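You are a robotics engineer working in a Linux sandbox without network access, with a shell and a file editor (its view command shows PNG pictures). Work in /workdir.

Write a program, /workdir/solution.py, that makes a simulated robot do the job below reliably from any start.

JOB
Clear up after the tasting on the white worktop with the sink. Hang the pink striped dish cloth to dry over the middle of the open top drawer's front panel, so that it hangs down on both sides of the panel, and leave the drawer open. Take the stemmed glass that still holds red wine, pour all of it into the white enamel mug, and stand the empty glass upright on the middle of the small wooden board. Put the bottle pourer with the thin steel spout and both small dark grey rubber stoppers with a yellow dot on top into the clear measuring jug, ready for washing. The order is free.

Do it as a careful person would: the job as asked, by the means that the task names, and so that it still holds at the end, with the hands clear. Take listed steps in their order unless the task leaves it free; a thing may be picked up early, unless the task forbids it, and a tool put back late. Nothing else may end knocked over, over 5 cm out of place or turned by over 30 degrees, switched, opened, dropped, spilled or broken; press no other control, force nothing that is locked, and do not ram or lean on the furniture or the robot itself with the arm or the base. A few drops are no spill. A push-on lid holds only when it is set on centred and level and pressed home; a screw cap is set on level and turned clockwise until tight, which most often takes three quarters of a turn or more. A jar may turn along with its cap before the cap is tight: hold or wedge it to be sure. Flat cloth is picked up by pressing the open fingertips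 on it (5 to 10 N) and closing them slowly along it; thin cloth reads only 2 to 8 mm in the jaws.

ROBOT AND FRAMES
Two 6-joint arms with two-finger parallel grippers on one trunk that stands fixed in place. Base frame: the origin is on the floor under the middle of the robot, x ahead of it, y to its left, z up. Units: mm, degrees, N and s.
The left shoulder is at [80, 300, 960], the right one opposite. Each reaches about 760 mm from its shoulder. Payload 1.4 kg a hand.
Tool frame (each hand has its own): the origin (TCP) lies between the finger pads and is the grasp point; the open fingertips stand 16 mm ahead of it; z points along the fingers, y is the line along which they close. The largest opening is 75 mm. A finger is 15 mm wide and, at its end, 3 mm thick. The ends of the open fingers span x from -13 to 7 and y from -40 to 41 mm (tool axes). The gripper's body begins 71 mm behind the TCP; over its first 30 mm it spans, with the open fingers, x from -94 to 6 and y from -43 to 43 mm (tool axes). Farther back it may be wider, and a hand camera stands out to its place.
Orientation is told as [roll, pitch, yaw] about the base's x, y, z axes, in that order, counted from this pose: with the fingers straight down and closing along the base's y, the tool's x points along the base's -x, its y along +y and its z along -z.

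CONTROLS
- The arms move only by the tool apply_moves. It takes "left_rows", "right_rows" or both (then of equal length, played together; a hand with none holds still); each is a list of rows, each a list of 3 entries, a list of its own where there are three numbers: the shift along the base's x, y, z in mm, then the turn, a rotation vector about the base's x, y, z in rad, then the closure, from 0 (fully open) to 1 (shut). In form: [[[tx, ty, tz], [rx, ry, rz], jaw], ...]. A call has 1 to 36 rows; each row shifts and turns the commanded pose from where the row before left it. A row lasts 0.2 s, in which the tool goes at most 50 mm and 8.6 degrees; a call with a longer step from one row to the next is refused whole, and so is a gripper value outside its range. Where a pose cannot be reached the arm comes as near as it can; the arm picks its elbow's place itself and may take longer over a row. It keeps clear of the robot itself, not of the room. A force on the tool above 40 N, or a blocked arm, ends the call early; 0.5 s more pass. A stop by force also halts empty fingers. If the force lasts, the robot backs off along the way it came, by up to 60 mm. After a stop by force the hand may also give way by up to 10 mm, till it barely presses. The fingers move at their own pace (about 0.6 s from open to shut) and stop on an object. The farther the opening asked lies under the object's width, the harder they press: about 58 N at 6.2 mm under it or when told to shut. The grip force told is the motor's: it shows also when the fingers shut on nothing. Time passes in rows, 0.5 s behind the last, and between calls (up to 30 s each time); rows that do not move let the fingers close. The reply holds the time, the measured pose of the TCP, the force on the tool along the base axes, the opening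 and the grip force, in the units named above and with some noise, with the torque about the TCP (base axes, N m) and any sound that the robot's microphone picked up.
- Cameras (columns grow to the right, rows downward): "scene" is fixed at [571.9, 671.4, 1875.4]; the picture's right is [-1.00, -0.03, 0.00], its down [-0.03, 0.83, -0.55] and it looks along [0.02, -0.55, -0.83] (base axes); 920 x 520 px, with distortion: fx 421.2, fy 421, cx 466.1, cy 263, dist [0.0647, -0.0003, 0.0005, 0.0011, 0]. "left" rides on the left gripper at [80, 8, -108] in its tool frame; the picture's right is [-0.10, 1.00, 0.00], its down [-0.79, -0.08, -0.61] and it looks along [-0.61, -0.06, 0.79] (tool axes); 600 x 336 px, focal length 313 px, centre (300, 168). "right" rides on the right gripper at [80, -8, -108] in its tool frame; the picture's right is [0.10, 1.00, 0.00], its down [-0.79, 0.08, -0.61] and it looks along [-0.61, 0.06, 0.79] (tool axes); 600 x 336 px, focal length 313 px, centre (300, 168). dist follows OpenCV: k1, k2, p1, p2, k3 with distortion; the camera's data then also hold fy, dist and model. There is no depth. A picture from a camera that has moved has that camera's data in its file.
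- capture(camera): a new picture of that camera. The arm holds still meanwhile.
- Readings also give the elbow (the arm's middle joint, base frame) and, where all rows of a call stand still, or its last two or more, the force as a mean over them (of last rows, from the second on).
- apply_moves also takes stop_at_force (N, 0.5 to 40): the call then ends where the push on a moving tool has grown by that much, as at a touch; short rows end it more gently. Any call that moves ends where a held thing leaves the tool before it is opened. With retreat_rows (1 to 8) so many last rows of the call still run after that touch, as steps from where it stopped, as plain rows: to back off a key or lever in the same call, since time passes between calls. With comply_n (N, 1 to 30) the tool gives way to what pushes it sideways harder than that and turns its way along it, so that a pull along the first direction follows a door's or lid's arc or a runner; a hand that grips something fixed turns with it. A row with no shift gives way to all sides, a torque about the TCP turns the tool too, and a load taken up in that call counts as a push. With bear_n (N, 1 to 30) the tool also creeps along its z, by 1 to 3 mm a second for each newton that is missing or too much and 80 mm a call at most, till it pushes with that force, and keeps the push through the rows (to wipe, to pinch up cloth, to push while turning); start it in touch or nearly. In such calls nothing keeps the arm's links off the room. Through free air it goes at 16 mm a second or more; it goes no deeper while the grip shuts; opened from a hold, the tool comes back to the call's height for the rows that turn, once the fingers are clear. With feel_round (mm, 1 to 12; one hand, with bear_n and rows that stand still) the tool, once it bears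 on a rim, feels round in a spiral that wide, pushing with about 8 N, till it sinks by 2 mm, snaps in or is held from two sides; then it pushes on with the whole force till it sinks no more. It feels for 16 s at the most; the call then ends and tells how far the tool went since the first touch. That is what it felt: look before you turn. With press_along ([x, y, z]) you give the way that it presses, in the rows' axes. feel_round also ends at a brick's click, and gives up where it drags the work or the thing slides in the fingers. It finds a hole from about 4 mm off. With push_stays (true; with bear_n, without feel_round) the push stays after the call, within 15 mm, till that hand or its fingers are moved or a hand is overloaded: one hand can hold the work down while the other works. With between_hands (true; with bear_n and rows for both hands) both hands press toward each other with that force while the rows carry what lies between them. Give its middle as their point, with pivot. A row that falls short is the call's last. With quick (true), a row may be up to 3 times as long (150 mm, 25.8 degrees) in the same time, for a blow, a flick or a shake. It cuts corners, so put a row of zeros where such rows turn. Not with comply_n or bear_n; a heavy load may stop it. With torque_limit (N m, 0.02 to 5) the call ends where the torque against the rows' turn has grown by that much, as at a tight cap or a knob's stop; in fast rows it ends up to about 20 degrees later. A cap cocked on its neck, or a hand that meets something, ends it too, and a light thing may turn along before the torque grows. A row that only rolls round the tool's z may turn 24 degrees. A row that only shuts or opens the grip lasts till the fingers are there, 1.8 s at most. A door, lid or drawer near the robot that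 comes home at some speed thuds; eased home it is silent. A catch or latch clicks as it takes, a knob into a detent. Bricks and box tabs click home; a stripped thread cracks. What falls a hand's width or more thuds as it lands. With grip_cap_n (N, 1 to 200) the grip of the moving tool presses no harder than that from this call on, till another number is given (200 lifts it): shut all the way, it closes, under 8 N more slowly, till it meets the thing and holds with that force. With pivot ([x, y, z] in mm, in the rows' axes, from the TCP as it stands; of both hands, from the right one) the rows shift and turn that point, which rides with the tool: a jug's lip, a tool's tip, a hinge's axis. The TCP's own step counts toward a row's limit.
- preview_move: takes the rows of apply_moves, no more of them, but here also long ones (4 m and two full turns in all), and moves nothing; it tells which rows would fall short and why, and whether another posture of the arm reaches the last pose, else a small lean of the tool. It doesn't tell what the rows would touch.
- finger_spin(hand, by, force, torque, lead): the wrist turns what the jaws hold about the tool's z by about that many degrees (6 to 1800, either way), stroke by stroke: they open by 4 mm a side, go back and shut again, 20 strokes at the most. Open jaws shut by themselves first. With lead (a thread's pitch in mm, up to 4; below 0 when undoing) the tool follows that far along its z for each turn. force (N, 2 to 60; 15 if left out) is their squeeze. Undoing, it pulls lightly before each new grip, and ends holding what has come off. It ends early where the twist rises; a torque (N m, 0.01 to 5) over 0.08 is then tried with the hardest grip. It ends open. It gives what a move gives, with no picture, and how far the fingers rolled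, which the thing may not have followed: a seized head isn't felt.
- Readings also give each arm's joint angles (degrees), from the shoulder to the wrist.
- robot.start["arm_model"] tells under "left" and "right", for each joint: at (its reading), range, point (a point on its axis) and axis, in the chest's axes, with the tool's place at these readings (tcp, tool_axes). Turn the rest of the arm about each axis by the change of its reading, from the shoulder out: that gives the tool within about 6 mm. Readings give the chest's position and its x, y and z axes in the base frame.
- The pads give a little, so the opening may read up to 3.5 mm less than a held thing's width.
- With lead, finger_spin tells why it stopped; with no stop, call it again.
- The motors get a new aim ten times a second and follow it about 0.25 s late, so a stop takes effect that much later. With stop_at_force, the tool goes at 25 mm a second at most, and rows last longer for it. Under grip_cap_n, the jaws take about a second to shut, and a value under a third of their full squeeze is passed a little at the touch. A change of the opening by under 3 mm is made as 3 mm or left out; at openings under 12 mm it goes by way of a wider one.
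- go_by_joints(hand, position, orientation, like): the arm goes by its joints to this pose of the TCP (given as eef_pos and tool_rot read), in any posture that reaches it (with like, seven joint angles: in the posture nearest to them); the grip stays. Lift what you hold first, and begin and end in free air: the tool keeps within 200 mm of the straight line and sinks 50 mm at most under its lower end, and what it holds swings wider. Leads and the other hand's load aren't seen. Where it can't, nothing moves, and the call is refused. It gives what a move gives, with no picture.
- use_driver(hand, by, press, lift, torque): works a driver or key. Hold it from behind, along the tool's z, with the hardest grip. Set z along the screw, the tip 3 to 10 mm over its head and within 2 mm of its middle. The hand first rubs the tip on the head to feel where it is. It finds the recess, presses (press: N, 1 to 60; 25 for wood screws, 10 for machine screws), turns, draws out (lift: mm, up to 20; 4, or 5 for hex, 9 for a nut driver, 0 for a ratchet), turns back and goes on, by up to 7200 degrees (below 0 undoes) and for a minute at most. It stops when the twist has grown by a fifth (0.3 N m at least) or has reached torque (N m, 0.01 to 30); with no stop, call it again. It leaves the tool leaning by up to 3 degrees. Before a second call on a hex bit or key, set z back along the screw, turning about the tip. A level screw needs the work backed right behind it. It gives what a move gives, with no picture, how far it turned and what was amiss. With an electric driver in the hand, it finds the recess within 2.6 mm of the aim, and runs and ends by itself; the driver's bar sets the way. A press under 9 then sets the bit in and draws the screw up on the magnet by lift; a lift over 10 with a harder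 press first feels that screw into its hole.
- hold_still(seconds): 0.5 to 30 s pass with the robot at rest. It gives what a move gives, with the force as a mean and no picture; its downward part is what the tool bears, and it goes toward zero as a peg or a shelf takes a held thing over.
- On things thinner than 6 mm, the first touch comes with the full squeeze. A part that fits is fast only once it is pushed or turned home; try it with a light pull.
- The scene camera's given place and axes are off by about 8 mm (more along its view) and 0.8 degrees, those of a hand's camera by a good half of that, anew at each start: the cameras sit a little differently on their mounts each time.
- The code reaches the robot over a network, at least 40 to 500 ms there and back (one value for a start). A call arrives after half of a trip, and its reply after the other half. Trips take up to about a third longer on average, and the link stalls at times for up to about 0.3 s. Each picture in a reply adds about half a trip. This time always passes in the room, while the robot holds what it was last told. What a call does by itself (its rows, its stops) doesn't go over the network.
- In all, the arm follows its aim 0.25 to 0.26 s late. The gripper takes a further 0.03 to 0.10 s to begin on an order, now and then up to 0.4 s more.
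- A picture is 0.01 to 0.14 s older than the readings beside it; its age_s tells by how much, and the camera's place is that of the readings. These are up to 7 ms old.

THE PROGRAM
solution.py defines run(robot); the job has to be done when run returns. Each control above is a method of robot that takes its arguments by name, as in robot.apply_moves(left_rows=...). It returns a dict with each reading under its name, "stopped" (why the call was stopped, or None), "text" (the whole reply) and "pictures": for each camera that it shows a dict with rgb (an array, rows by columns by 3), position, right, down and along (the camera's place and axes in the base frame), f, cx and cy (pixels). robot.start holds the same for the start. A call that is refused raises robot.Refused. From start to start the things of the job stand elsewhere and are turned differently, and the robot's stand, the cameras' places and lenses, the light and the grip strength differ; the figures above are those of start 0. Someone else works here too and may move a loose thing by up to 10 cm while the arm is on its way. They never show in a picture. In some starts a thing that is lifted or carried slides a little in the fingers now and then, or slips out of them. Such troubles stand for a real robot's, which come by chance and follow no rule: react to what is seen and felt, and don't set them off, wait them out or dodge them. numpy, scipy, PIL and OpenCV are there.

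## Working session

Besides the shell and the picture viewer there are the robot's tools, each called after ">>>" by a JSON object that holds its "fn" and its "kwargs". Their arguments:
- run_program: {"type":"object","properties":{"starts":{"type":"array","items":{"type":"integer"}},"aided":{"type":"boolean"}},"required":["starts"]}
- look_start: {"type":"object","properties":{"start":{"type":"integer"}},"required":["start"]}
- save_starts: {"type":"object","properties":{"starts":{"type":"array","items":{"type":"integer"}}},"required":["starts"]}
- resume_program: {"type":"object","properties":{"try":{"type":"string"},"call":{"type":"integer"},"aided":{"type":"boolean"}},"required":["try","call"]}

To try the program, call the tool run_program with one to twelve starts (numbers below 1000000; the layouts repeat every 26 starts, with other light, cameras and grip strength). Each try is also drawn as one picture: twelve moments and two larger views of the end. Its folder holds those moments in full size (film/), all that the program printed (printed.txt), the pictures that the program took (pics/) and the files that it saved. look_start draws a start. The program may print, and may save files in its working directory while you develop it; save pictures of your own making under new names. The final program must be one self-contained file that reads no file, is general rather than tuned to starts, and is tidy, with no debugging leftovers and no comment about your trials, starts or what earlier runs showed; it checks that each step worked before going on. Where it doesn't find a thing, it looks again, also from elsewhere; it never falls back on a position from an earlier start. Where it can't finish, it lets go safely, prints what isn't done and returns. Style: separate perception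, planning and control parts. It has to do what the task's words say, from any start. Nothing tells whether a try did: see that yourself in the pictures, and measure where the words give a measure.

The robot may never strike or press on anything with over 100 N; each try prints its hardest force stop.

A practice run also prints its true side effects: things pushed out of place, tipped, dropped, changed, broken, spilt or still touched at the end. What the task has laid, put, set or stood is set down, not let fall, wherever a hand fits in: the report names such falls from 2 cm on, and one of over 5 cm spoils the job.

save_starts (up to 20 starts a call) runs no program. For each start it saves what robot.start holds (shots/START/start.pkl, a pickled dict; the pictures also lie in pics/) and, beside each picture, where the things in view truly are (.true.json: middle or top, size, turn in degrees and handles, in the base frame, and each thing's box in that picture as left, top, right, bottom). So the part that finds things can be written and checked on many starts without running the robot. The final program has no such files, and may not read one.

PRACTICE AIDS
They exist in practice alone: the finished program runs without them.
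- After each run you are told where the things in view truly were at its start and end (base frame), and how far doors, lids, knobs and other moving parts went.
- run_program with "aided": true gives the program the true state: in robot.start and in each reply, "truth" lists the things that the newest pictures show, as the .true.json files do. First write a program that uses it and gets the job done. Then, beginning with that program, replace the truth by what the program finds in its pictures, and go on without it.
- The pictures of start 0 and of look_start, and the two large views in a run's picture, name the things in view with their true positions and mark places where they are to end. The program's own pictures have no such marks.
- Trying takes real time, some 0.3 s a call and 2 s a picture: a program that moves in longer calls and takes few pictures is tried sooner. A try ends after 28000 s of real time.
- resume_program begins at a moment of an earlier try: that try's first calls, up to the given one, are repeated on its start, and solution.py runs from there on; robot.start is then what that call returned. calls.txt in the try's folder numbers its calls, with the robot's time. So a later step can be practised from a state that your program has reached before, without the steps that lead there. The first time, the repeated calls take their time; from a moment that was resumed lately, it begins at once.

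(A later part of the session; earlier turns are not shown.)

```bash
cd /workdir && ls && wc -l src/*.py && cat build.sh && cat src/a_model.py src/a_things.py
```

```text
__pycache__
build.sh
calls.py
ds.py
e1.py
e10.py
e11.py
e2.py
e3.py
e4.py
e5.py
e6.py
e7.py
e8.py
e9.py
gt.py
gt2.py
head.py
kin.py
lib.py
mont.py
pics
runs
shots
solution.py
src
start0
t1.py
t2.py
t3.py
tab.py
v
x1.py
x2.py
x3.py
x4.py
  199 src/a_model.py
  176 src/a_things.py
  206 src/b_view.py
  248 src/c_find.py
  246 src/d_plan.py
   33 src/dev_log.py
  141 src/e_ctrl.py
  230 src/f_job.py
 1479 total
#!/bin/bash
# build.sh [dev files...]
cd /workdir; cat src/[a-f]_*.py > lib.py; cat lib.py "$@" > solution.py; python3 -m py_compile solution.py
"""Clear up after a wine tasting: hang the cloth, empty the glass, collect the small parts.

Parts: geometry and arm model, perception, planning, control, and the job itself.
Lengths are in mm and angles in degrees unless a name or a comment says otherwise.
"""
from functools import cached_property
from itertools import product

import cv2
import numpy as np
from scipy.optimize import least_squares
from scipy.spatial import ConvexHull
from scipy.spatial.transform import Rotation

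# ======================================================================================
# Geometry and arm model
# ======================================================================================

WORKTOP_Z = 910.0
UP = np.array([0.0, 0.0, 1.0])
FINGERS_DOWN = np.diag([-1.0, 1.0, -1.0])
FULL_OPENING = 75.0
FINGERTIPS = np.array([[5.8, -39.4, 16.0], [5.8, 39.4, 16.0]])
CAMERA_PLACE = {"left": np.array([80.0, 8.0, -108.0]), "right": np.array([80.0, -8.0, -108.0])}


class StepFailed(Exception):
    """A step of the job could not be done."""


def unit(vector):
    vector = np.asarray(vector, float)
    return vector / np.linalg.norm(vector, axis=-1, keepdims=True)


def turn(vector):
    """Rotation matrix of a rotation vector in degrees."""
    return cv2.Rodrigues(np.radians(np.asarray(vector, float)))[0]


def turn_vector(rotation):
    """Rotation vector, in degrees, of a rotation matrix."""
    return np.degrees(Rotation.from_matrix(rotation).as_rotvec())


def tool_rotation(yaw, pitch, roll=0.0):
    """Tool axes with the fingers raised by pitch from straight down, toward the heading yaw."""
    return turn([0, 0, yaw]) @ turn([0, -pitch, 0]) @ FINGERS_DOWN @ turn([0, 0, roll])


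def heading(yaw):
    return np.array([np.cos(np.radians(yaw)), np.sin(np.radians(yaw)), 0.0])


def bearing(vector):
    return float(np.degrees(np.arctan2(vector[1], vector[0])))


def on_level(point, z):
    return np.array([point[0], point[1], z], float)


def ground_distance(a, b):
    return float(np.hypot(a[0] - b[0], a[1] - b[1]))


class Pose:
    """A position and a rotation matrix."""

    def __init__(self, position, rotation):
        self.position = np.array(position, float)
        self.rotation = np.array(rotation, float)

    def __matmul__(self, other):
        return Pose(self.to_world(other.position), self.rotation @ other.rotation)

    def inverse(self):
        return Pose(-self.position @ self.rotation, self.rotation.T)

    def to_world(self, points):
        return np.asarray(points, float) @ self.rotation.T + self.position

    def to_local(self, points):
        return (np.asarray(points, float) - self.position) @ self.rotation

    def shifted(self, shift):
        return Pose(self.position + shift, self.rotation)

    def step_to(self, other):
        """Shift and rotation vector that lead to the other pose."""
        return other.position - self.position, turn_vector(other.rotation @ self.rotation.T)

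    def toward(self, other, share):
        shift, swing = self.step_to(other)
        return Pose(self.position + share * shift, turn(share * swing) @ self.rotation)


def read_pose(reply, side):
    rotation = Rotation.from_euler("xyz", reply[side + "_tool_rot"], degrees=True).as_matrix()
    return Pose(reply[side + "_eef_pos"], rotation @ FINGERS_DOWN)


def picture_pose(picture):
    axes = np.array([picture["right"], picture["down"], picture["along"]], float).T
    return Pose(picture["position"], Rotation.from_matrix(axes).as_matrix())


class ArmModel:
    """Kinematics of one arm, and the errors that lie between its readings and the truth."""

    JOINTS = [0, 1, 3, 4, 5, 6]
    OFFSET, SAG, SHIFT = slice(0, 6), slice(6, 9), slice(9, 12)
    MOUNT_SHIFT, MOUNT_TURN = slice(12, 15), slice(15, 18)
    USUAL_ERROR = np.r_[0, -0.6, 0, 0, 0, 0, 0.5, 0.3, 0.6, np.zeros(9)]
    ERROR_SPREAD = np.r_[0.5, 0.6, 0.6, 4, 3, 4, 0.2, 0.3, 0.6, 30, 20, 15, 3, 3, 5, 0.3, 0.3, 0.3]

    def __init__(self, start, side):
        data = start["arm_model"][side]
        chest = Pose(start["chest position"], np.array(start["chest axes"]).T)
        self.side = side
        self.home = np.array(data["at"], float)[self.JOINTS]
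        self.limits = np.array(data["range"], float)[self.JOINTS]
        self.pivots = chest.to_world(np.array(data["point"])[self.JOINTS])
        self.axes = unit(np.array(data["axis"])[self.JOINTS] @ chest.rotation.T)
        self.home_pose = read_pose(start, side)
        camera = picture_pose(start["pictures"][side])
        self.mount = Pose(CAMERA_PLACE[side], self.home_pose.rotation.T @ camera.rotation)
        self.reading_bias = camera.position - self.home_pose.to_world(self.mount.position)
        self.error = self.USUAL_ERROR.copy()

    def _chain(self, joints):
        rotation, shift = np.eye(3), np.zeros(3)
        pivots, axes = np.empty((6, 3)), np.empty((6, 3))
        for i in range(6):
            pivots[i], axes[i] = rotation @ self.pivots[i] + shift, rotation @ self.axes[i]
            rotation = rotation @ turn(self.axes[i] * (joints[i] - self.home[i]))
            shift = pivots[i] - rotation @ self.pivots[i]
        return Pose(shift, rotation) @ self.home_pose, pivots, axes

    def _true_chain(self, joints, error):
        pose, pivots, axes = self._chain(joints)
        lever = pose.to_world([-44.0, 0.0, -130.0]) - pivots[1:4]
        load = (axes[1:4, 1] * lever[:, 0] - axes[1:4, 0] * lever[:, 1]) / 300.0
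        bent = joints + error[self.OFFSET]
        bent[1:4] += error[self.SAG] * load
        pose, pivots, axes = self._chain(bent)
        return pose.shifted(error[self.SHIFT]), pivots + error[self.SHIFT], axes

    def _solve(self, chain, goal, joints, margin):
        low, high = self.limits[:, 0] + margin, self.limits[:, 1] - margin
        joints = np.clip(joints, low, high)
        for _ in range(25):
            pose, pivots, axes = chain(joints)
            shift, swing = pose.step_to(goal)
            miss = np.r_[shift, 200.0 * np.radians(swing)]
            if np.linalg.norm(miss) < 0.1:
                return joints, True
            jacobian = np.vstack([np.cross(axes, pose.position - pivots).T, 200.0 * axes.T])
            damped = jacobian @ jacobian.T + 9.0 * np.eye(6)
            step = np.degrees(jacobian.T @ np.linalg.solve(damped, miss))
            joints = np.clip(joints + step * min(1.0, 25.0 / np.abs(step).max()), low, high)
        return joints, False

    def reading_at(self, joints):
        """The tool pose that the robot reads at these joint angles."""
        return self._chain(joints)[0]

    def joints_of(self, reading, near):
        return self._solve(self._chain, reading, near, -10.0)[0]

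    def joints_of_picture(self, picture, near):
        camera = picture_pose(picture).shifted(-self.reading_bias)
        return self.joints_of(camera @ self.mount.inverse(), near)

    def tool_at(self, joints, error=None):
        """Where the tool truly is at these joint angles."""
        return self._true_chain(joints, self.error if error is None else error)[0]

    def true_mount(self, error=None):
        error = self.error if error is None else error
        return self.mount @ Pose(error[self.MOUNT_SHIFT], turn(error[self.MOUNT_TURN]))

    def camera_at(self, joints, error=None):
        return self.tool_at(joints, error) @ self.true_mount(error)

    def joints_for(self, goal, near=None, margin=1.0):
        """Joint angles that truly bring the tool to the goal, or None if it is out of reach."""
        joints, found = self._solve(lambda q: self._true_chain(q, self.error), goal,
                                    self.home if near is None else near, margin)
        return joints if found else None

    def torques(self, joints, weight):
        """Joint torques (N m) of a weight (N) at the tool."""
        pose, pivots, axes = self._chain(joints)
        return np.cross(axes, pose.position - pivots) @ (-weight * UP) / 1000.0

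    def bearing_of(self, point):
        """Heading from the arm's base to a point."""
        return bearing(np.asarray(point)[:2] - self.pivots[0, :2] - self.error[self.SHIFT][:2])


# ======================================================================================
# What the things look like
# ======================================================================================

class Shape:
    """A round thing, given by its profile of (height, radius) from the foot up.

    rings are circular edges as (height, radius, arc), where arc is the part that shows: "near",
    "far" or "all". marks are (colour, height, radius) of patches of colour round the axis.
    least_match is the match with the pictures from which it counts as seen.
    bulges are further profiles that a hand has to keep clear of.
    """

    MARGIN = 60
    ARCS = {"near": np.linspace(-70, 70, 9), "far": np.linspace(110, 250, 9), "all": np.arange(7.5, 360, 15)}

    def __init__(self, name, profile, least_match, rings=(), marks=(), hollow=False, bulges=(), flanks=None):
        self.name, self.least_match, self.marks = name, least_match, marks
        self.profile = np.array(profile, float)
        self.height, self.radius = self.profile.max(0)
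        self.rings = np.array([(z, r, np.radians(a)) for z, r, arc in rings for a in self.ARCS[arc]])
        self.flanks = self._flanks(*(flanks or (0.0, self.height)))
        self._distance = self._distance_table(hollow, bulges)

    def _flanks(self, lowest, highest):
        """(height, radius, slope) at even steps along the steep parts of the profile."""
        flanks = []
        for (z0, r0), (z1, r1) in zip(self.profile, self.profile[1:]):
            if z1 - z0 > 0.6 * abs(r1 - r0):
                count = int((z1 - z0) / (highest - lowest) * 20) + 1
                flanks += [(z0 + share * (z1 - z0), r0 + share * (r1 - r0), (r1 - r0) / (z1 - z0))
                           for share in (np.arange(count) + 0.5) / count]
        return np.array([flank for flank in flanks if lowest <= flank[0] <= highest])

    def _distance_table(self, hollow, bulges):
        free = np.ones((int(self.height) + 2 * self.MARGIN, int(self.radius) + 2 * self.MARGIN), np.uint8)
        wall = [(0, 0), *self.profile] + ([] if hollow else [(self.height, 0)])
        lines = [np.round(np.array(line)[:, ::-1] + [0, self.MARGIN]).astype(np.int32)
                 for line in (wall, *bulges)]
        cv2.polylines(free, lines, False, 0)
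        if not hollow:
            cv2.fillPoly(free, lines[:1], 0)
        return cv2.distanceTransform(free, cv2.DIST_L2, cv2.DIST_MASK_PRECISE)

    def distance(self, points):
        """Distance of points, given in the thing's frame, from its surface."""
        rows, columns = self._distance.shape
        row = np.clip(points[..., 2] + self.MARGIN + 0.5, 0, rows - 1).astype(int)
        column = np.minimum(np.hypot(points[..., 0], points[..., 1]) + 0.5, columns - 1).astype(int)
        return self._distance[row, column]

    def surface(self):
        """Points on its surface, in its own frame."""
        return np.array([radius * heading(yaw) + height * UP
                         for height, radius in self.profile for yaw in range(0, 360, 15)])

    def outline(self, eyes):
        """For each eye, in the thing's frame: points on the edges it sees, and their directions."""
        away, facing = np.hypot(eyes[:, :1], eyes[:, 1:2]), np.arctan2(eyes[:, 1:2], eyes[:, :1])
        z, radius, slope = np.tile(self.flanks, (2, 1)).T
        graze = np.arccos(np.clip((radius + slope * (eyes[:, 2:] - z)) / away, -1.0, 1.0))
        angle = facing + graze * np.repeat([-1.0, 1.0], len(self.flanks))
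        cos, sin, one = np.cos(angle), np.sin(angle), np.ones_like(angle)
        points = [np.stack([radius * cos, radius * sin, z * one], -1)]
        directions = [np.stack([slope * cos, slope * sin, one], -1)]
        z, radius, angle = self.rings.T
        cos, sin = np.cos(facing + angle), np.sin(facing + angle)
        points.append(np.stack([radius * cos, radius * sin, z + 0 * cos], -1))
        directions.append(np.stack([-sin, cos, 0 * cos], -1))
        return np.hstack(points), np.hstack(directions)

    def patches(self):
        """Colours with the points, in its own frame, that show them."""
        return [(colour, np.array([z * UP + radius * heading(yaw) for yaw in range(0, 360, 60)]))
                for colour, z, radius in self.marks]


class Board(Shape):
    """The small wooden board: a flat box, which a hand treats as a disc."""

    HALF = np.array([80.0, 50.0])

    def __init__(self):
        super().__init__("board", [(0, 90), (10, 90)], 0.2)

    def outline(self, eyes):
        points, directions = [], []
        for axis, side in product((0, 1), (-1, 1)):
            along, out = np.eye(3)[1 - axis], side * np.eye(3)[axis]
            edge = self.HALF[axis] * out + np.outer(np.linspace(-0.9, 0.9, 9) * self.HALF[1 - axis], along)
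            far_side = eyes @ out < self.HALF[axis]
            points.append(edge + (far_side * self.height)[:, None, None] * UP)
            directions.append(np.broadcast_to(along, points[-1].shape))
        return np.hstack(points), np.hstack(directions)

    def patches(self):
        return [("wood", np.array([(x, y, self.height) for x in (-70, -25, 25, 70) for y in (-40, 0, 40)]))]


class Fixture:
    """Furniture, given by straight edges as (first end, last end, number of points on it)."""

    def __init__(self, name, edges):
        self.name, self.least_match, self.height = name, 0.15, 0.0
        self.points = np.vstack([np.linspace(a, b, count) for a, b, count in edges])
        self.directions = np.vstack([[unit(np.subtract(b, a))] * count for a, b, count in edges])

    def outline(self, eyes):
        return (np.broadcast_to(part, (len(eyes), *part.shape)) for part in (self.points, self.directions))

    def patches(self):
        return []


GLASS = Shape(
    "glass", [(0, 33.5), (2, 33.5), (8, 4.5), (57, 4.5), (68, 22), (83, 28.5), (100, 32), (125, 30), (152, 23.5)], 0.07,
    rings=[(1, 33.5, "all"), (152, 23.5, "all")], marks=[("wine", 76, 14)])
EMPTY_GLASS = Shape("glass", GLASS.profile, 0.07, rings=[(1, 33.5, "all"), (152, 23.5, "all")])
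MUG = Shape(
    "mug", [(0, 41), (5, 42), (80, 43)], 0.07,
    rings=[(1, 41, "near"), (79, 42, "all")], marks=[("white", 40, 25), ("line", 79, 42)])
STOPPER = Shape(
    "stopper", [(0, 10.5), (18, 10.5), (18, 17), (29, 17), (34, 5)], 0.15,
    rings=[(0, 10.5, "near"), (29, 17, "far")], marks=[("dark", 18, 8), ("yellow", 33, 1.5)])
POURER = Shape(
    "pourer", [(2, 10), (25, 10), (25, 16), (30, 16), (33, 5), (73, 3)], 0.15,
    rings=[(2, 10, "near"), (25, 16, "near"), (30, 16, "far")], marks=[("light", 31, 9), ("black", 8, 5)],
    bulges=[[(33, 5), (73, 11)]], flanks=(0, 42))
JUG = Shape(
    "jug", [(1, 49), (146, 60)], 0.12, rings=[(1, 49, "all"), (146, 60, "all")], hollow=True,
    bulges=[[(120, 57), (146, 72), (146, 57)]])
BOARD = Board()

CLOTH_LENGTH = 300.0
PANEL_TOP_Z, PANEL_WIDTH, PANEL_THICKNESS, PANEL_HEIGHT = 878.0, 594.0, 19.0, 135.0
PANEL = Fixture("drawer", [
    ((-9.5, -280, 0), (-9.5, 280, 0), 14), ((9.5, -280, 0), (9.5, 280, 0), 14),
    ((-9.5, -280, -PANEL_HEIGHT), (-9.5, 280, -PANEL_HEIGHT), 10),
    ((-9.5, -297, -10), (-9.5, -297, -125), 10), ((-9.5, 297, -10), (-9.5, 297, -125), 10),
    ((-43, -95, -67), (-43, 95, -67), 6), ((-43, -95, -79), (-43, 95, -79), 6)])
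WORKTOP_EDGE = Fixture("worktop", [((0, -500, z), (0, 600, z), 45) for z in (0, -30)])


class Thing:
    """A shape at a pose: that of its foot in the room, or in the tool's frame while it is held."""

    def __init__(self, shape, pose, match=1.0):
        self.shape, self.pose, self.match = shape, pose, match

    @property
    def foot(self):
        return self.pose.position

    @property
    def top(self):
        return self.pose.to_world(self.shape.height * UP)

    @property
    def middle(self):
        return self.pose.to_world(self.shape.height / 2 * UP)

    @property
    def is_seen(self):
        return self.match >= self.shape.least_match

    def seen_from(self, frame):
        return Thing(self.shape, frame.inverse() @ self.pose)

    def carried_by(self, frame):
        return Thing(self.shape, frame @ self.pose)


def standing(shape, place, z=WORKTOP_Z):
    return Thing(shape, Pose(on_level(place, z), np.eye(3)))
```

```bash
cd /workdir && cat src/b_view.py
```

```text
# ======================================================================================
# Perception: pictures and calibration
# ======================================================================================

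def finger_corners(opening, side):
    """Corners of the wedge of one finger (side is -1 or 1) in the tool frame."""
    inner = opening / 2.0
    corners = [(x, inner + y, z) for x, y, z in (
        (6, 0, 16), (6, 3, 16), (-10, 0, 16), (-10, 3, 16), (-24, 0, -14), (-24, 6, -14),
        (6, 0, -58), (6, 25, -58), (-52, 0, -42), (-52, 16, -42))]
    return np.array(corners, float) * [1, side, 1]


def box_corners(xs, ys, zs):
    return np.array([(x, y, z) for x in xs for y in ys for z in zs], float)


def gripper_parts(opening):
    """Convex parts of the gripper, each as its corners in the tool frame."""
    parts = [box_corners((-94, 6), (-43, 43), (-86, -66))]
    for side in (-1, 1):
        inner = side * opening / 2.0
        parts.append(finger_corners(opening, side))
        parts.append(np.vstack([box_corners((-94, 6), (inner, inner + side * 25), (-68, -56)),
                                box_corners((-52,), (inner, inner + side * 16), (-42,))]))
    return parts


class View:
    """A picture together with the best estimate of its camera's pose."""

    def __init__(self, picture, pose=None):
        self.rgb = np.ascontiguousarray(picture["rgb"])
        self.pose = picture_pose(picture) if pose is None else pose
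        self.focal = float(picture["f"])
        self.matrix = np.array([[self.focal, 0.0, picture["cx"] - 0.5],
                                [0.0, picture.get("fy", self.focal), picture["cy"] - 0.5],
                                [0.0, 0.0, 1.0]])
        self.distortion = np.array(picture.get("dist", np.zeros(5)), float)
        self.hidden = np.zeros(self.rgb.shape[:2], np.uint8)
        self.joints = None
        self._segments = None

    @cached_property
    def colours(self):
        return {name: mask.astype(np.float32) for name, mask in colour_masks(self.rgb).items()}

    @cached_property
    def edges(self):
        return edge_fields(self.rgb)

    def project(self, points, pose=None):
        """Pixels of points; those behind the camera land far outside the picture."""
        local = (pose or self.pose).to_local(points)
        depth = np.maximum(local[..., 2], 1.0)
        x, y = np.clip(local[..., 0] / depth, -3, 3), np.clip(local[..., 1] / depth, -3, 3)
        if not self.distortion.any():
            return np.stack([x, y], -1) * self.matrix.diagonal()[:2] + self.matrix[:2, 2]
        k1, k2, p1, p2, k3 = self.distortion
        r2 = x * x + y * y
        bounded = np.minimum(r2, 2.0)
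        radial = 1 + bounded * (k1 + bounded * (k2 + bounded * k3))
        bent = np.stack([x * radial + 2 * p1 * x * y + p2 * (r2 + 2 * x * x),
                         y * radial + p1 * (r2 + 2 * y * y) + 2 * p2 * x * y], -1)
        return bent * self.matrix.diagonal()[:2] + self.matrix[:2, 2]

    def local_rays(self, pixels):
        pixels = np.asarray(pixels, float).reshape(-1, 1, 2)
        flat = cv2.undistortPoints(pixels, self.matrix, self.distortion)[:, 0]
        return unit(np.c_[flat, np.ones(len(flat))])

    def rays(self, pixels):
        return self.local_rays(pixels) @ self.pose.rotation.T

    def on_plane(self, pixels, z):
        """Where the pixels' rays meet the level plane at height z."""
        rays = self.rays(pixels)
        fall = np.minimum(rays[:, 2:], -1e-3)
        return self.pose.position + rays * (z - self.pose.position[2]) / fall

    def hide(self, corners, margin):
        """Mark the pixels covered by a convex body as showing nothing of the room."""
        hull = cv2.convexHull(np.round(self.project(corners)).astype(np.int32))
        cv2.fillConvexPoly(self.hidden, hull, 1)
        cv2.polylines(self.hidden, [hull], True, 1, 2 * int(margin) + 1)

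    def shows(self, pixels, border=2):
        """Whether pixels lie in the picture and are not hidden by the robot."""
        height, width = self.hidden.shape
        x, y = pixels[..., 0], pixels[..., 1]
        inside = (x >= border) & (x <= width - 1 - border) & (y >= border) & (y <= height - 1 - border)
        rows, columns = np.clip(y + 0.5, 0, height - 1), np.clip(x + 0.5, 0, width - 1)
        return inside & (self.hidden[rows.astype(int), columns.astype(int)] == 0)

    def segments(self):
        """Straight edges: normals of their planes of sight, middle rays and lengths in pixels."""
        if self._segments is None:
            grey = cv2.cvtColor(self.rgb, cv2.COLOR_RGB2GRAY)
            found = cv2.createLineSegmentDetector().detect(grey)[0]
            ends = np.zeros((0, 2, 2)) if found is None else found.reshape(-1, 2, 2).astype(float)
            lengths = np.linalg.norm(ends[:, 0] - ends[:, 1], axis=1)
            keep = (lengths > 16) & self.shows(ends.mean(1), 3)
            if not keep.any():
                return np.zeros((0, 3)), np.zeros((0, 3)), np.zeros(0)
            first, last = self.local_rays(ends[keep, 0]), self.local_rays(ends[keep, 1])
            self._segments = unit(np.cross(first, last)), unit(first + last), lengths[keep]
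        return self._segments


def edge_misalignment(view, rotation):
    """For each straight edge, its angle from the nearest axis of the room."""
    normals, middles, _ = view.segments()
    across = np.sqrt(np.maximum(1 - (middles @ rotation.T) ** 2, 0.02))
    angles = np.degrees(normals @ rotation.T / across)
    return angles[np.arange(len(angles)), np.abs(angles).argmin(1)]


def edge_residuals(view, rotation, tolerance):
    """Misalignments in units of their spread, bounded so that stray edges do not pull."""
    lengths = view.segments()[2]
    scaled = edge_misalignment(view, rotation) / np.hypot(tolerance, 20.0 / lengths)
    return np.sqrt(np.minimum(lengths, 150.0) / 60.0) * scaled / np.sqrt(1 + scaled ** 2 / 2)


def level_scene_camera(view):
    """The scene camera's pose, turned so that the room's straight edges follow the axes."""
    pose, swing = view.pose, np.zeros(3)
    for tolerance in (2.0, 1.0, 0.4):
        swing = least_squares(
            lambda w: np.r_[edge_residuals(view, turn(w) @ pose.rotation, tolerance), w / 0.8],
            swing, diff_step=1e-3, x_scale=1.0).x
    return Pose(pose.position, turn(swing) @ pose.rotation)


def find_fingertips(views, arm):
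    """Pixels of the two open fingertips: what stays dark in all of a hand's pictures."""
    brightest = np.max([view.rgb.max(2) for view in views], axis=0)
    zoom, reach = 4, 28
    tips = []
    for x, y in np.round(views[0].project(FINGERTIPS, arm.mount)).astype(int):
        patch = brightest[y - reach:y + reach + 8, x - reach:x + reach]
        patch = cv2.resize(patch, None, fx=zoom, fy=zoom, interpolation=cv2.INTER_CUBIC)
        level = 0.55 * np.percentile(patch, 5) + 0.45 * np.percentile(patch, 70)
        dark = cv2.morphologyEx((patch < level).astype(np.uint8), cv2.MORPH_OPEN, np.ones((5, 5)))
        labels = cv2.connectedComponents(dark)[1]
        finger = np.bincount(labels[-1], minlength=2)[1:].argmax() + 1
        rows, columns = np.nonzero(labels == finger)
        if len(rows) == 0 or rows.min() == 0:
            return None
        tip = np.array([columns[rows < rows.min() + 10].mean() + 0.5, rows.min()]) / zoom - 0.5
        tips.append(tip + [x - reach, y - reach])
    return np.array(tips)


def search_wrist_offsets(arm, views):
    """Coarse search for the wrist's joint offsets that square the pictures with the room."""
    steps = np.arange(-9.0, 9.1, 1.5)
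    grid = np.stack(np.meshgrid(steps, steps, steps), -1).reshape(-1, 3)
    cost = ((grid / 5.0) ** 2).sum(1)
    for view in views:
        rotation = arm.camera_at(view.joints, arm.USUAL_ERROR).rotation
        probes = [arm.camera_at(view.joints, arm.USUAL_ERROR + np.eye(18)[k]) for k in (3, 4, 5)]
        axes = np.array([turn_vector(probe.rotation @ rotation.T) for probe in probes])
        cost += [np.sum(edge_residuals(view, turn(offsets @ axes) @ rotation, 1.2) ** 2)
                 for offsets in grid]
    return grid[cost.argmin()]


def fit_arm(arm, views, fingertips, tolerance, sightings=(), slack=1.0):
    """Fit the arm's errors to the room's edges, the fingertips and sightings of things.

    A sighting is (view, thing, point, pixel); a thing may lie about slack from its given place.
    """
    things = list(dict.fromkeys(sighting[1] for sighting in sightings))

    def residuals(values):
        error, moves = values[:18], dict(zip(things, values[18:].reshape(-1, 2)))
        poses = {view: arm.camera_at(view.joints, error) for view in views}
        parts = [(error - arm.USUAL_ERROR) / arm.ERROR_SPREAD, values[18:] / slack,
                 (arm.tool_at(arm.home, error).position - arm.home_pose.position) / 6.0]
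        parts += [edge_residuals(view, pose.rotation, tolerance) for view, pose in poses.items()]
        if fingertips is not None:
            parts.append((views[0].project(FINGERTIPS, arm.true_mount(error)) - fingertips).ravel() / 0.7)
        for view, thing, point, pixel in sightings:
            miss = view.project(point + [*moves[thing], 0.0], poses[view]) - pixel
            parts.append(miss / (1 + miss @ miss / 4) ** 0.35)
        return np.concatenate(parts)

    scale = np.r_[arm.ERROR_SPREAD, np.full(2 * len(things), slack)]
    start = np.r_[arm.error, np.zeros(2 * len(things))]
    arm.error = least_squares(residuals, start, x_scale=scale, ftol=1e-4, max_nfev=20).x[:18]
    for view in views:
        view.pose = arm.camera_at(view.joints)


def calibrate_arm(arm, views):
    """Find the arm's errors from its pictures of the room; returns the fingertips' pixels."""
    fingertips = find_fingertips(views, arm)
    arm.error = arm.USUAL_ERROR.copy()
    arm.error[3:6] = search_wrist_offsets(arm, views)
    arm.error[arm.SHIFT] = arm.home_pose.position - arm.tool_at(arm.home).position
    for tolerance in (1.0, 0.4):
        fit_arm(arm, views, fingertips, tolerance)
    return fingertips
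```

```bash
cd /workdir && cat src/c_find.py
```

```text
# ======================================================================================
# Perception: finding the things
# ======================================================================================

JUG_LEANS = [(x, y, 0) for x in (-1.2, 0, 1.2) for y in (-2.4, -1.2, 0, 1.2)]


def colour_masks(rgb):
    """Where a picture shows each colour of interest, judged against the white of the worktop."""
    smooth = cv2.GaussianBlur(rgb, (0, 0), 0.7).astype(np.float32)
    bright = smooth.max(2)
    pale = (bright - smooth.min(2) < 0.25 * bright) & (bright > 70)
    white = np.percentile(smooth[pale], 80, axis=0) if pale.sum() > 2000 else np.array([210, 200, 190])
    hue, saturation, value = cv2.split(cv2.cvtColor(smooth / np.float32(white), cv2.COLOR_RGB2HSV))
    red = (hue > 335) | (hue < 16)
    return {
        "dark": (value < 0.45) & (saturation * value < 0.08),
        "black": value < 0.22,
        "light": value > 0.42,
        "line": cv2.morphologyEx(cv2.dilate(-value, np.ones((5, 5))), cv2.MORPH_TOPHAT, np.ones((11, 11))) > 0.3,
        "wine": (value < 0.36) & (saturation > 0.35) & red,
        "white": (value > 0.55) & (saturation < 0.16),
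        "yellow": (hue > 28) & (hue < 64) & (saturation > 0.5) & (value > 0.35),
        "wood": (hue > 17) & (hue < 42) & (saturation > 0.33) & (value > 0.42),
        "pink": ((hue > 315) | (hue < 2)) & (saturation > 0.12) & (saturation < 0.6) & (value > 0.42),
    }


def edge_fields(rgb):
    """Edge directions as doubled angles, with faint and strong edges weighted nearly alike."""
    levels = cv2.GaussianBlur(np.log(rgb.astype(np.float32) + 25.0), (0, 0), 0.8)
    gx, gy = cv2.Scharr(levels, cv2.CV_32F, 1, 0), cv2.Scharr(levels, cv2.CV_32F, 0, 1)
    energy = (gx * gx + gy * gy).sum(2)
    field = np.dstack([(gy * gy - gx * gx).sum(2), -2 * (gx * gy).sum(2)])
    floor = 3.0 * np.median(energy) + 1e-4
    sharp = field / (energy + floor)[..., None]
    crisp = field / (cv2.dilate(energy, np.ones((5, 5))) + floor)[..., None]
    field = 0.4 * sharp + 0.6 * crisp
    surround = cv2.GaussianBlur(field, (0, 0), 7.0)
    return {"sharp": cv2.GaussianBlur(field, (0, 0), 0.9) - 0.7 * surround,
            "broad": 1.6 * (cv2.GaussianBlur(field, (0, 0), 2.6) - 0.7 * surround)}


def sample(image, pixels):
    """Values of a float image at pixels of shape (rows, columns, 2)."""
    return cv2.remap(image, pixels.astype(np.float32), None, cv2.INTER_LINEAR)


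def evidence(shape, view, rotation, places, field):
    """For each place: summed edge agreement, edge points in sight, and the same per colour."""
    points, directions = shape.outline((view.pose.position - places) @ rotation)
    points = points @ rotation.T + places[:, None]
    pixels = view.project(points)
    dx, dy = np.moveaxis(view.project(points + directions @ rotation.T) - pixels, -1, 0)
    found = sample(view.edges[field], pixels)
    agreement = (found[..., 0] * (dx * dx - dy * dy) + found[..., 1] * 2 * dx * dy) / (dx * dx + dy * dy + 1e-9)
    seen = view.shows(pixels)
    parts = [((agreement * seen).mean(1), seen.mean(1))]
    for colour, spots in shape.patches():
        pixels = view.project(spots @ rotation.T + places[:, None])
        seen = view.shows(pixels)
        parts.append(((sample(view.colours[colour], pixels) * seen).mean(1), seen.mean(1)))
    return np.array(parts)


def match(shape, views, rotation, places, field="sharp"):
    """How well the shape at each place agrees with the pictures, from 0 to about 1."""
    total = sum(evidence(shape, view, rotation, places, field) for view in views)
    means = total[:, 0] / np.maximum(total[:, 1] + 0.04 * len(views), 0.6)
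    return means[0] * np.prod(np.minimum(0.3 + means[1:], 1.0), axis=0)


def grid(*axes):
    return np.stack(np.meshgrid(*axes, indexing="ij"), -1).reshape(-1, len(axes))


def refine(thing, views, reach=8.0, turns=((0, 0, 0),)):
    """The best match within reach of the thing's place, trying these turns about its middle too."""
    best = Thing(thing.shape, thing.pose, -1.0)
    for span in (reach, reach / 3):
        steps, middle = np.linspace(-span, span, 9), best.middle
        for rotation in (turn(swing) @ thing.pose.rotation for swing in turns):
            foot = on_level(middle - rotation[:, 2] * thing.shape.height / 2, thing.foot[2])
            places = foot + grid(steps, steps, [0.0])
            scores = match(thing.shape, views, rotation, places)
            if scores.max() > best.match:
                best = Thing(thing.shape, Pose(places[scores.argmax()], rotation), scores.max())
    return best


def sight(view, thing, reach=8.0):
    """The thing, shifted across the line of sight to where one picture shows it."""
    line = unit(thing.middle - view.pose.position)
    sideways = unit(np.cross(line, view.pose.rotation[:, 1]))
    steps = np.linspace(-reach, reach, 29)
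    places = thing.foot + grid(steps, steps) @ [sideways, np.cross(line, sideways)]
    scores = match(thing.shape, [view], thing.pose.rotation, places)
    return Thing(thing.shape, Pose(places[scores.argmax()], thing.pose.rotation), scores.max())


def share_in_sight(view, thing):
    return evidence(thing.shape, view, thing.pose.rotation, thing.foot[None], "sharp")[0, 1, 0]


def sight_things(views, things):
    """Where each picture shows each thing that it has well in sight, as sightings for fit_arm."""
    pairs = [(view, thing, sight(view, thing)) for view, thing in product(views, things)
             if share_in_sight(view, thing) > 0.7]
    return [(view, thing, thing.middle, view.project(seen.middle))
            for view, thing, seen in pairs if seen.match > 0.18]


def candidates(shape, views, places, rotations=(np.eye(3),), count=4, apart=20.0):
    """The best few matches among these places and rotations, refined, the best first."""
    scores = np.array([match(shape, views, rotation, places, "broad") for rotation in rotations])
    found = []
    for _ in range(count):
        which, where = np.unravel_index(scores.argmax(), scores.shape)
        found.append(refine(Thing(shape, Pose(places[where], rotations[which])), views))
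        scores[:, np.linalg.norm(places - places[where], axis=1) < apart] = -np.inf
    return sorted(found, key=lambda thing: -thing.match)


def colour_share(views, colour, points):
    """For each point, the share of the pictures with it in sight that show the colour there."""
    hits, sights = 0.0, 0.0
    for view in views:
        pixels = view.project(points)
        seen = view.shows(pixels)
        hits = hits + seen * sample(view.colours[colour], pixels)
        sights = sights + seen
    return hits / np.maximum(sights, 1.0)


def worktop_places(front_x, step, centre=None, reach=130.0):
    """Places on the part of the worktop that the left arm serves, or round a centre."""
    places = grid(np.arange(front_x, front_x + 330.0, step), np.arange(-170.0, 640.0, step), [WORKTOP_Z])
    return places if centre is None else places[np.linalg.norm(places[:, :2] - centre[:2], axis=1) < reach]


def with_colour(shape, views, places):
    """Those places where the pictures show the shape's last colour mark, or the likeliest."""
    if not shape.patches():
        return places
    colour, spots = shape.patches()[-1]
    shares = colour_share(views, colour, places[:, None] + spots).mean(1)
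    return places[shares >= 0.25 * shares.max()]


def find_round(shape, views, front_x, taken=(), centre=None):
    """The best match for a round thing that stands on the worktop, clear of the things taken."""
    places = with_colour(shape, views, worktop_places(front_x, 3.0 if shape.radius < 20 else 5.0, centre))
    for other in taken:
        places = places[np.linalg.norm(places[:, :2] - other.foot[:2], axis=1) > 0.8 * (shape.radius + other.shape.radius)]
    if len(places) == 0:
        return Thing(shape, Pose(np.zeros(3), np.eye(3)), 0.0)
    found = candidates(shape, views, places[:30000])[0]
    return refine(found, views, 5.0, JUG_LEANS) if shape is JUG else found


def find_board(views, front_x):
    places = worktop_places(front_x, 6.0)
    wood = colour_share(views, "wood", places[:, None] + BOARD.height * UP)[:, 0] > 0.6
    if not wood.any():
        return Thing(BOARD, Pose(places[0], np.eye(3)), 0.0)
    near = places[np.linalg.norm(places - np.median(places[wood], axis=0), axis=1) < 30.0]
    board = candidates(BOARD, views, near, [turn(yaw * UP) for yaw in range(0, 180, 5)], count=1)[0]
    return refine(board, views, turns=[yaw * UP for yaw in (-3, -2, -1, 0, 1, 2, 3)])


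def find_worktop_edge(views):
    places = grid(np.arange(520.0, 680.0, 1.0), [0.0], [WORKTOP_Z])
    return float(places[match(WORKTOP_EDGE, views, np.eye(3), places).argmax(), 0])


def find_panel(views, front_x):
    """The open drawer's front panel; its foot is the middle of its top edge."""
    places = grid(np.arange(front_x - 220.0, front_x - 30.0, 4.0), np.arange(-420.0, 0.0, 4.0), [PANEL_TOP_Z])
    return candidates(PANEL, views, places)[0]


def find_things(views, front_x, shapes):
    """Those of the shapes that the pictures show on the worktop."""
    things = []
    for shape in shapes:
        if shape is BOARD:
            thing = find_board(views, front_x)
        else:
            thing = find_round(shape, views, front_x, [t for t in things if t.shape is not BOARD])
        if thing.is_seen:
            things.append(thing)
    return things


class Cloth:
    """The part of the cloth that lies on the worktop, as the points that it covers."""

    STEP = 4.0

    def __init__(self, views, front_x):
        xs, ys = np.arange(front_x - 22.0, front_x + 440.0, self.STEP), np.arange(-560.0, 160.0, self.STEP)
        self.grid = grid(xs, ys, [WORKTOP_Z + 1.0]).reshape(len(xs), len(ys), 3)
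        count, labels, sizes, _ = cv2.connectedComponentsWithStats(self._cover(views, front_x))
        self.mask = labels == (1 + sizes[1:, cv2.CC_STAT_AREA].argmax() if count > 1 else -1)
        self.points = self.grid[self.mask]
        self.share = len(self.points) * self.STEP ** 2 / CLOTH_LENGTH ** 2

    def _cover(self, views, front_x):
        pink = (colour_share(views, "pink", self.grid) > 0.5) & (self.grid[..., 0] > front_x)
        pink = cv2.medianBlur(pink.astype(np.uint8), 3)
        return cv2.morphologyEx(pink, cv2.MORPH_CLOSE, np.ones((9, 9)))

    def is_still_there(self, view):
        """Whether a near picture shows it where it was found."""
        near = view.shows(view.project(self.grid)) & (np.linalg.norm(self.grid - view.pose.position, axis=2) < 330)
        core = cv2.erode(self.mask.astype(np.uint8), np.ones((7, 7))) > 0
        around = cv2.dilate(self.mask.astype(np.uint8), np.ones((7, 7))) > 0
        pink = colour_share([view], "pink", self.grid) > 0.5
        return pink[near & core].sum() > 0.5 * (near & core).sum() and pink[near & ~around].sum() < 0.06 * pink[near].sum()

    def front_edge(self):
        """The middle of its edge toward the robot, the heading into it from there, and its length that way."""
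        centre, size, angle = cv2.minAreaRect(self.points[:, :2].astype(np.float32))
        quarters = round(angle / 90.0)
        yaw, length = angle - 90.0 * quarters, size[quarters % 2]
        return on_level(centre, WORKTOP_Z) - heading(yaw) * length / 2, yaw, length


def hanging_cloth(view, panel):
    """How far the cloth hangs down the panel's front, and how far its middle is from the panel's."""
    drops, sides = np.arange(6.0, 260.0, 4.0), np.arange(-300.0, 300.0, 4.0)
    points = panel + grid(-drops, sides, [0.0])[:, ::-1].reshape(len(drops), len(sides), 3)
    points[..., 0] -= np.minimum(12.0 + 0.55 * drops, 55.0)[:, None]
    pink = colour_share([view], "pink", points) > 0.5
    rows, columns = np.nonzero(pink & (pink.sum(1) > 10)[:, None])
    if len(rows) < 100:
        return 0.0, 0.0
    return float(drops[rows.max()]), float(np.mean(np.percentile(sides[columns], (2, 98))))


def colour_in(views, colour, thing, heights, radius):
    """The share of a disc round a thing's axis, at these heights, that shows the colour."""
    steps = np.linspace(-radius, radius, 9)
    points = grid(steps, steps, heights)
    points = thing.pose.to_world(points[np.hypot(points[:, 0], points[:, 1]) <= radius])
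    return float(colour_share(views, colour, points[None]).mean())
```

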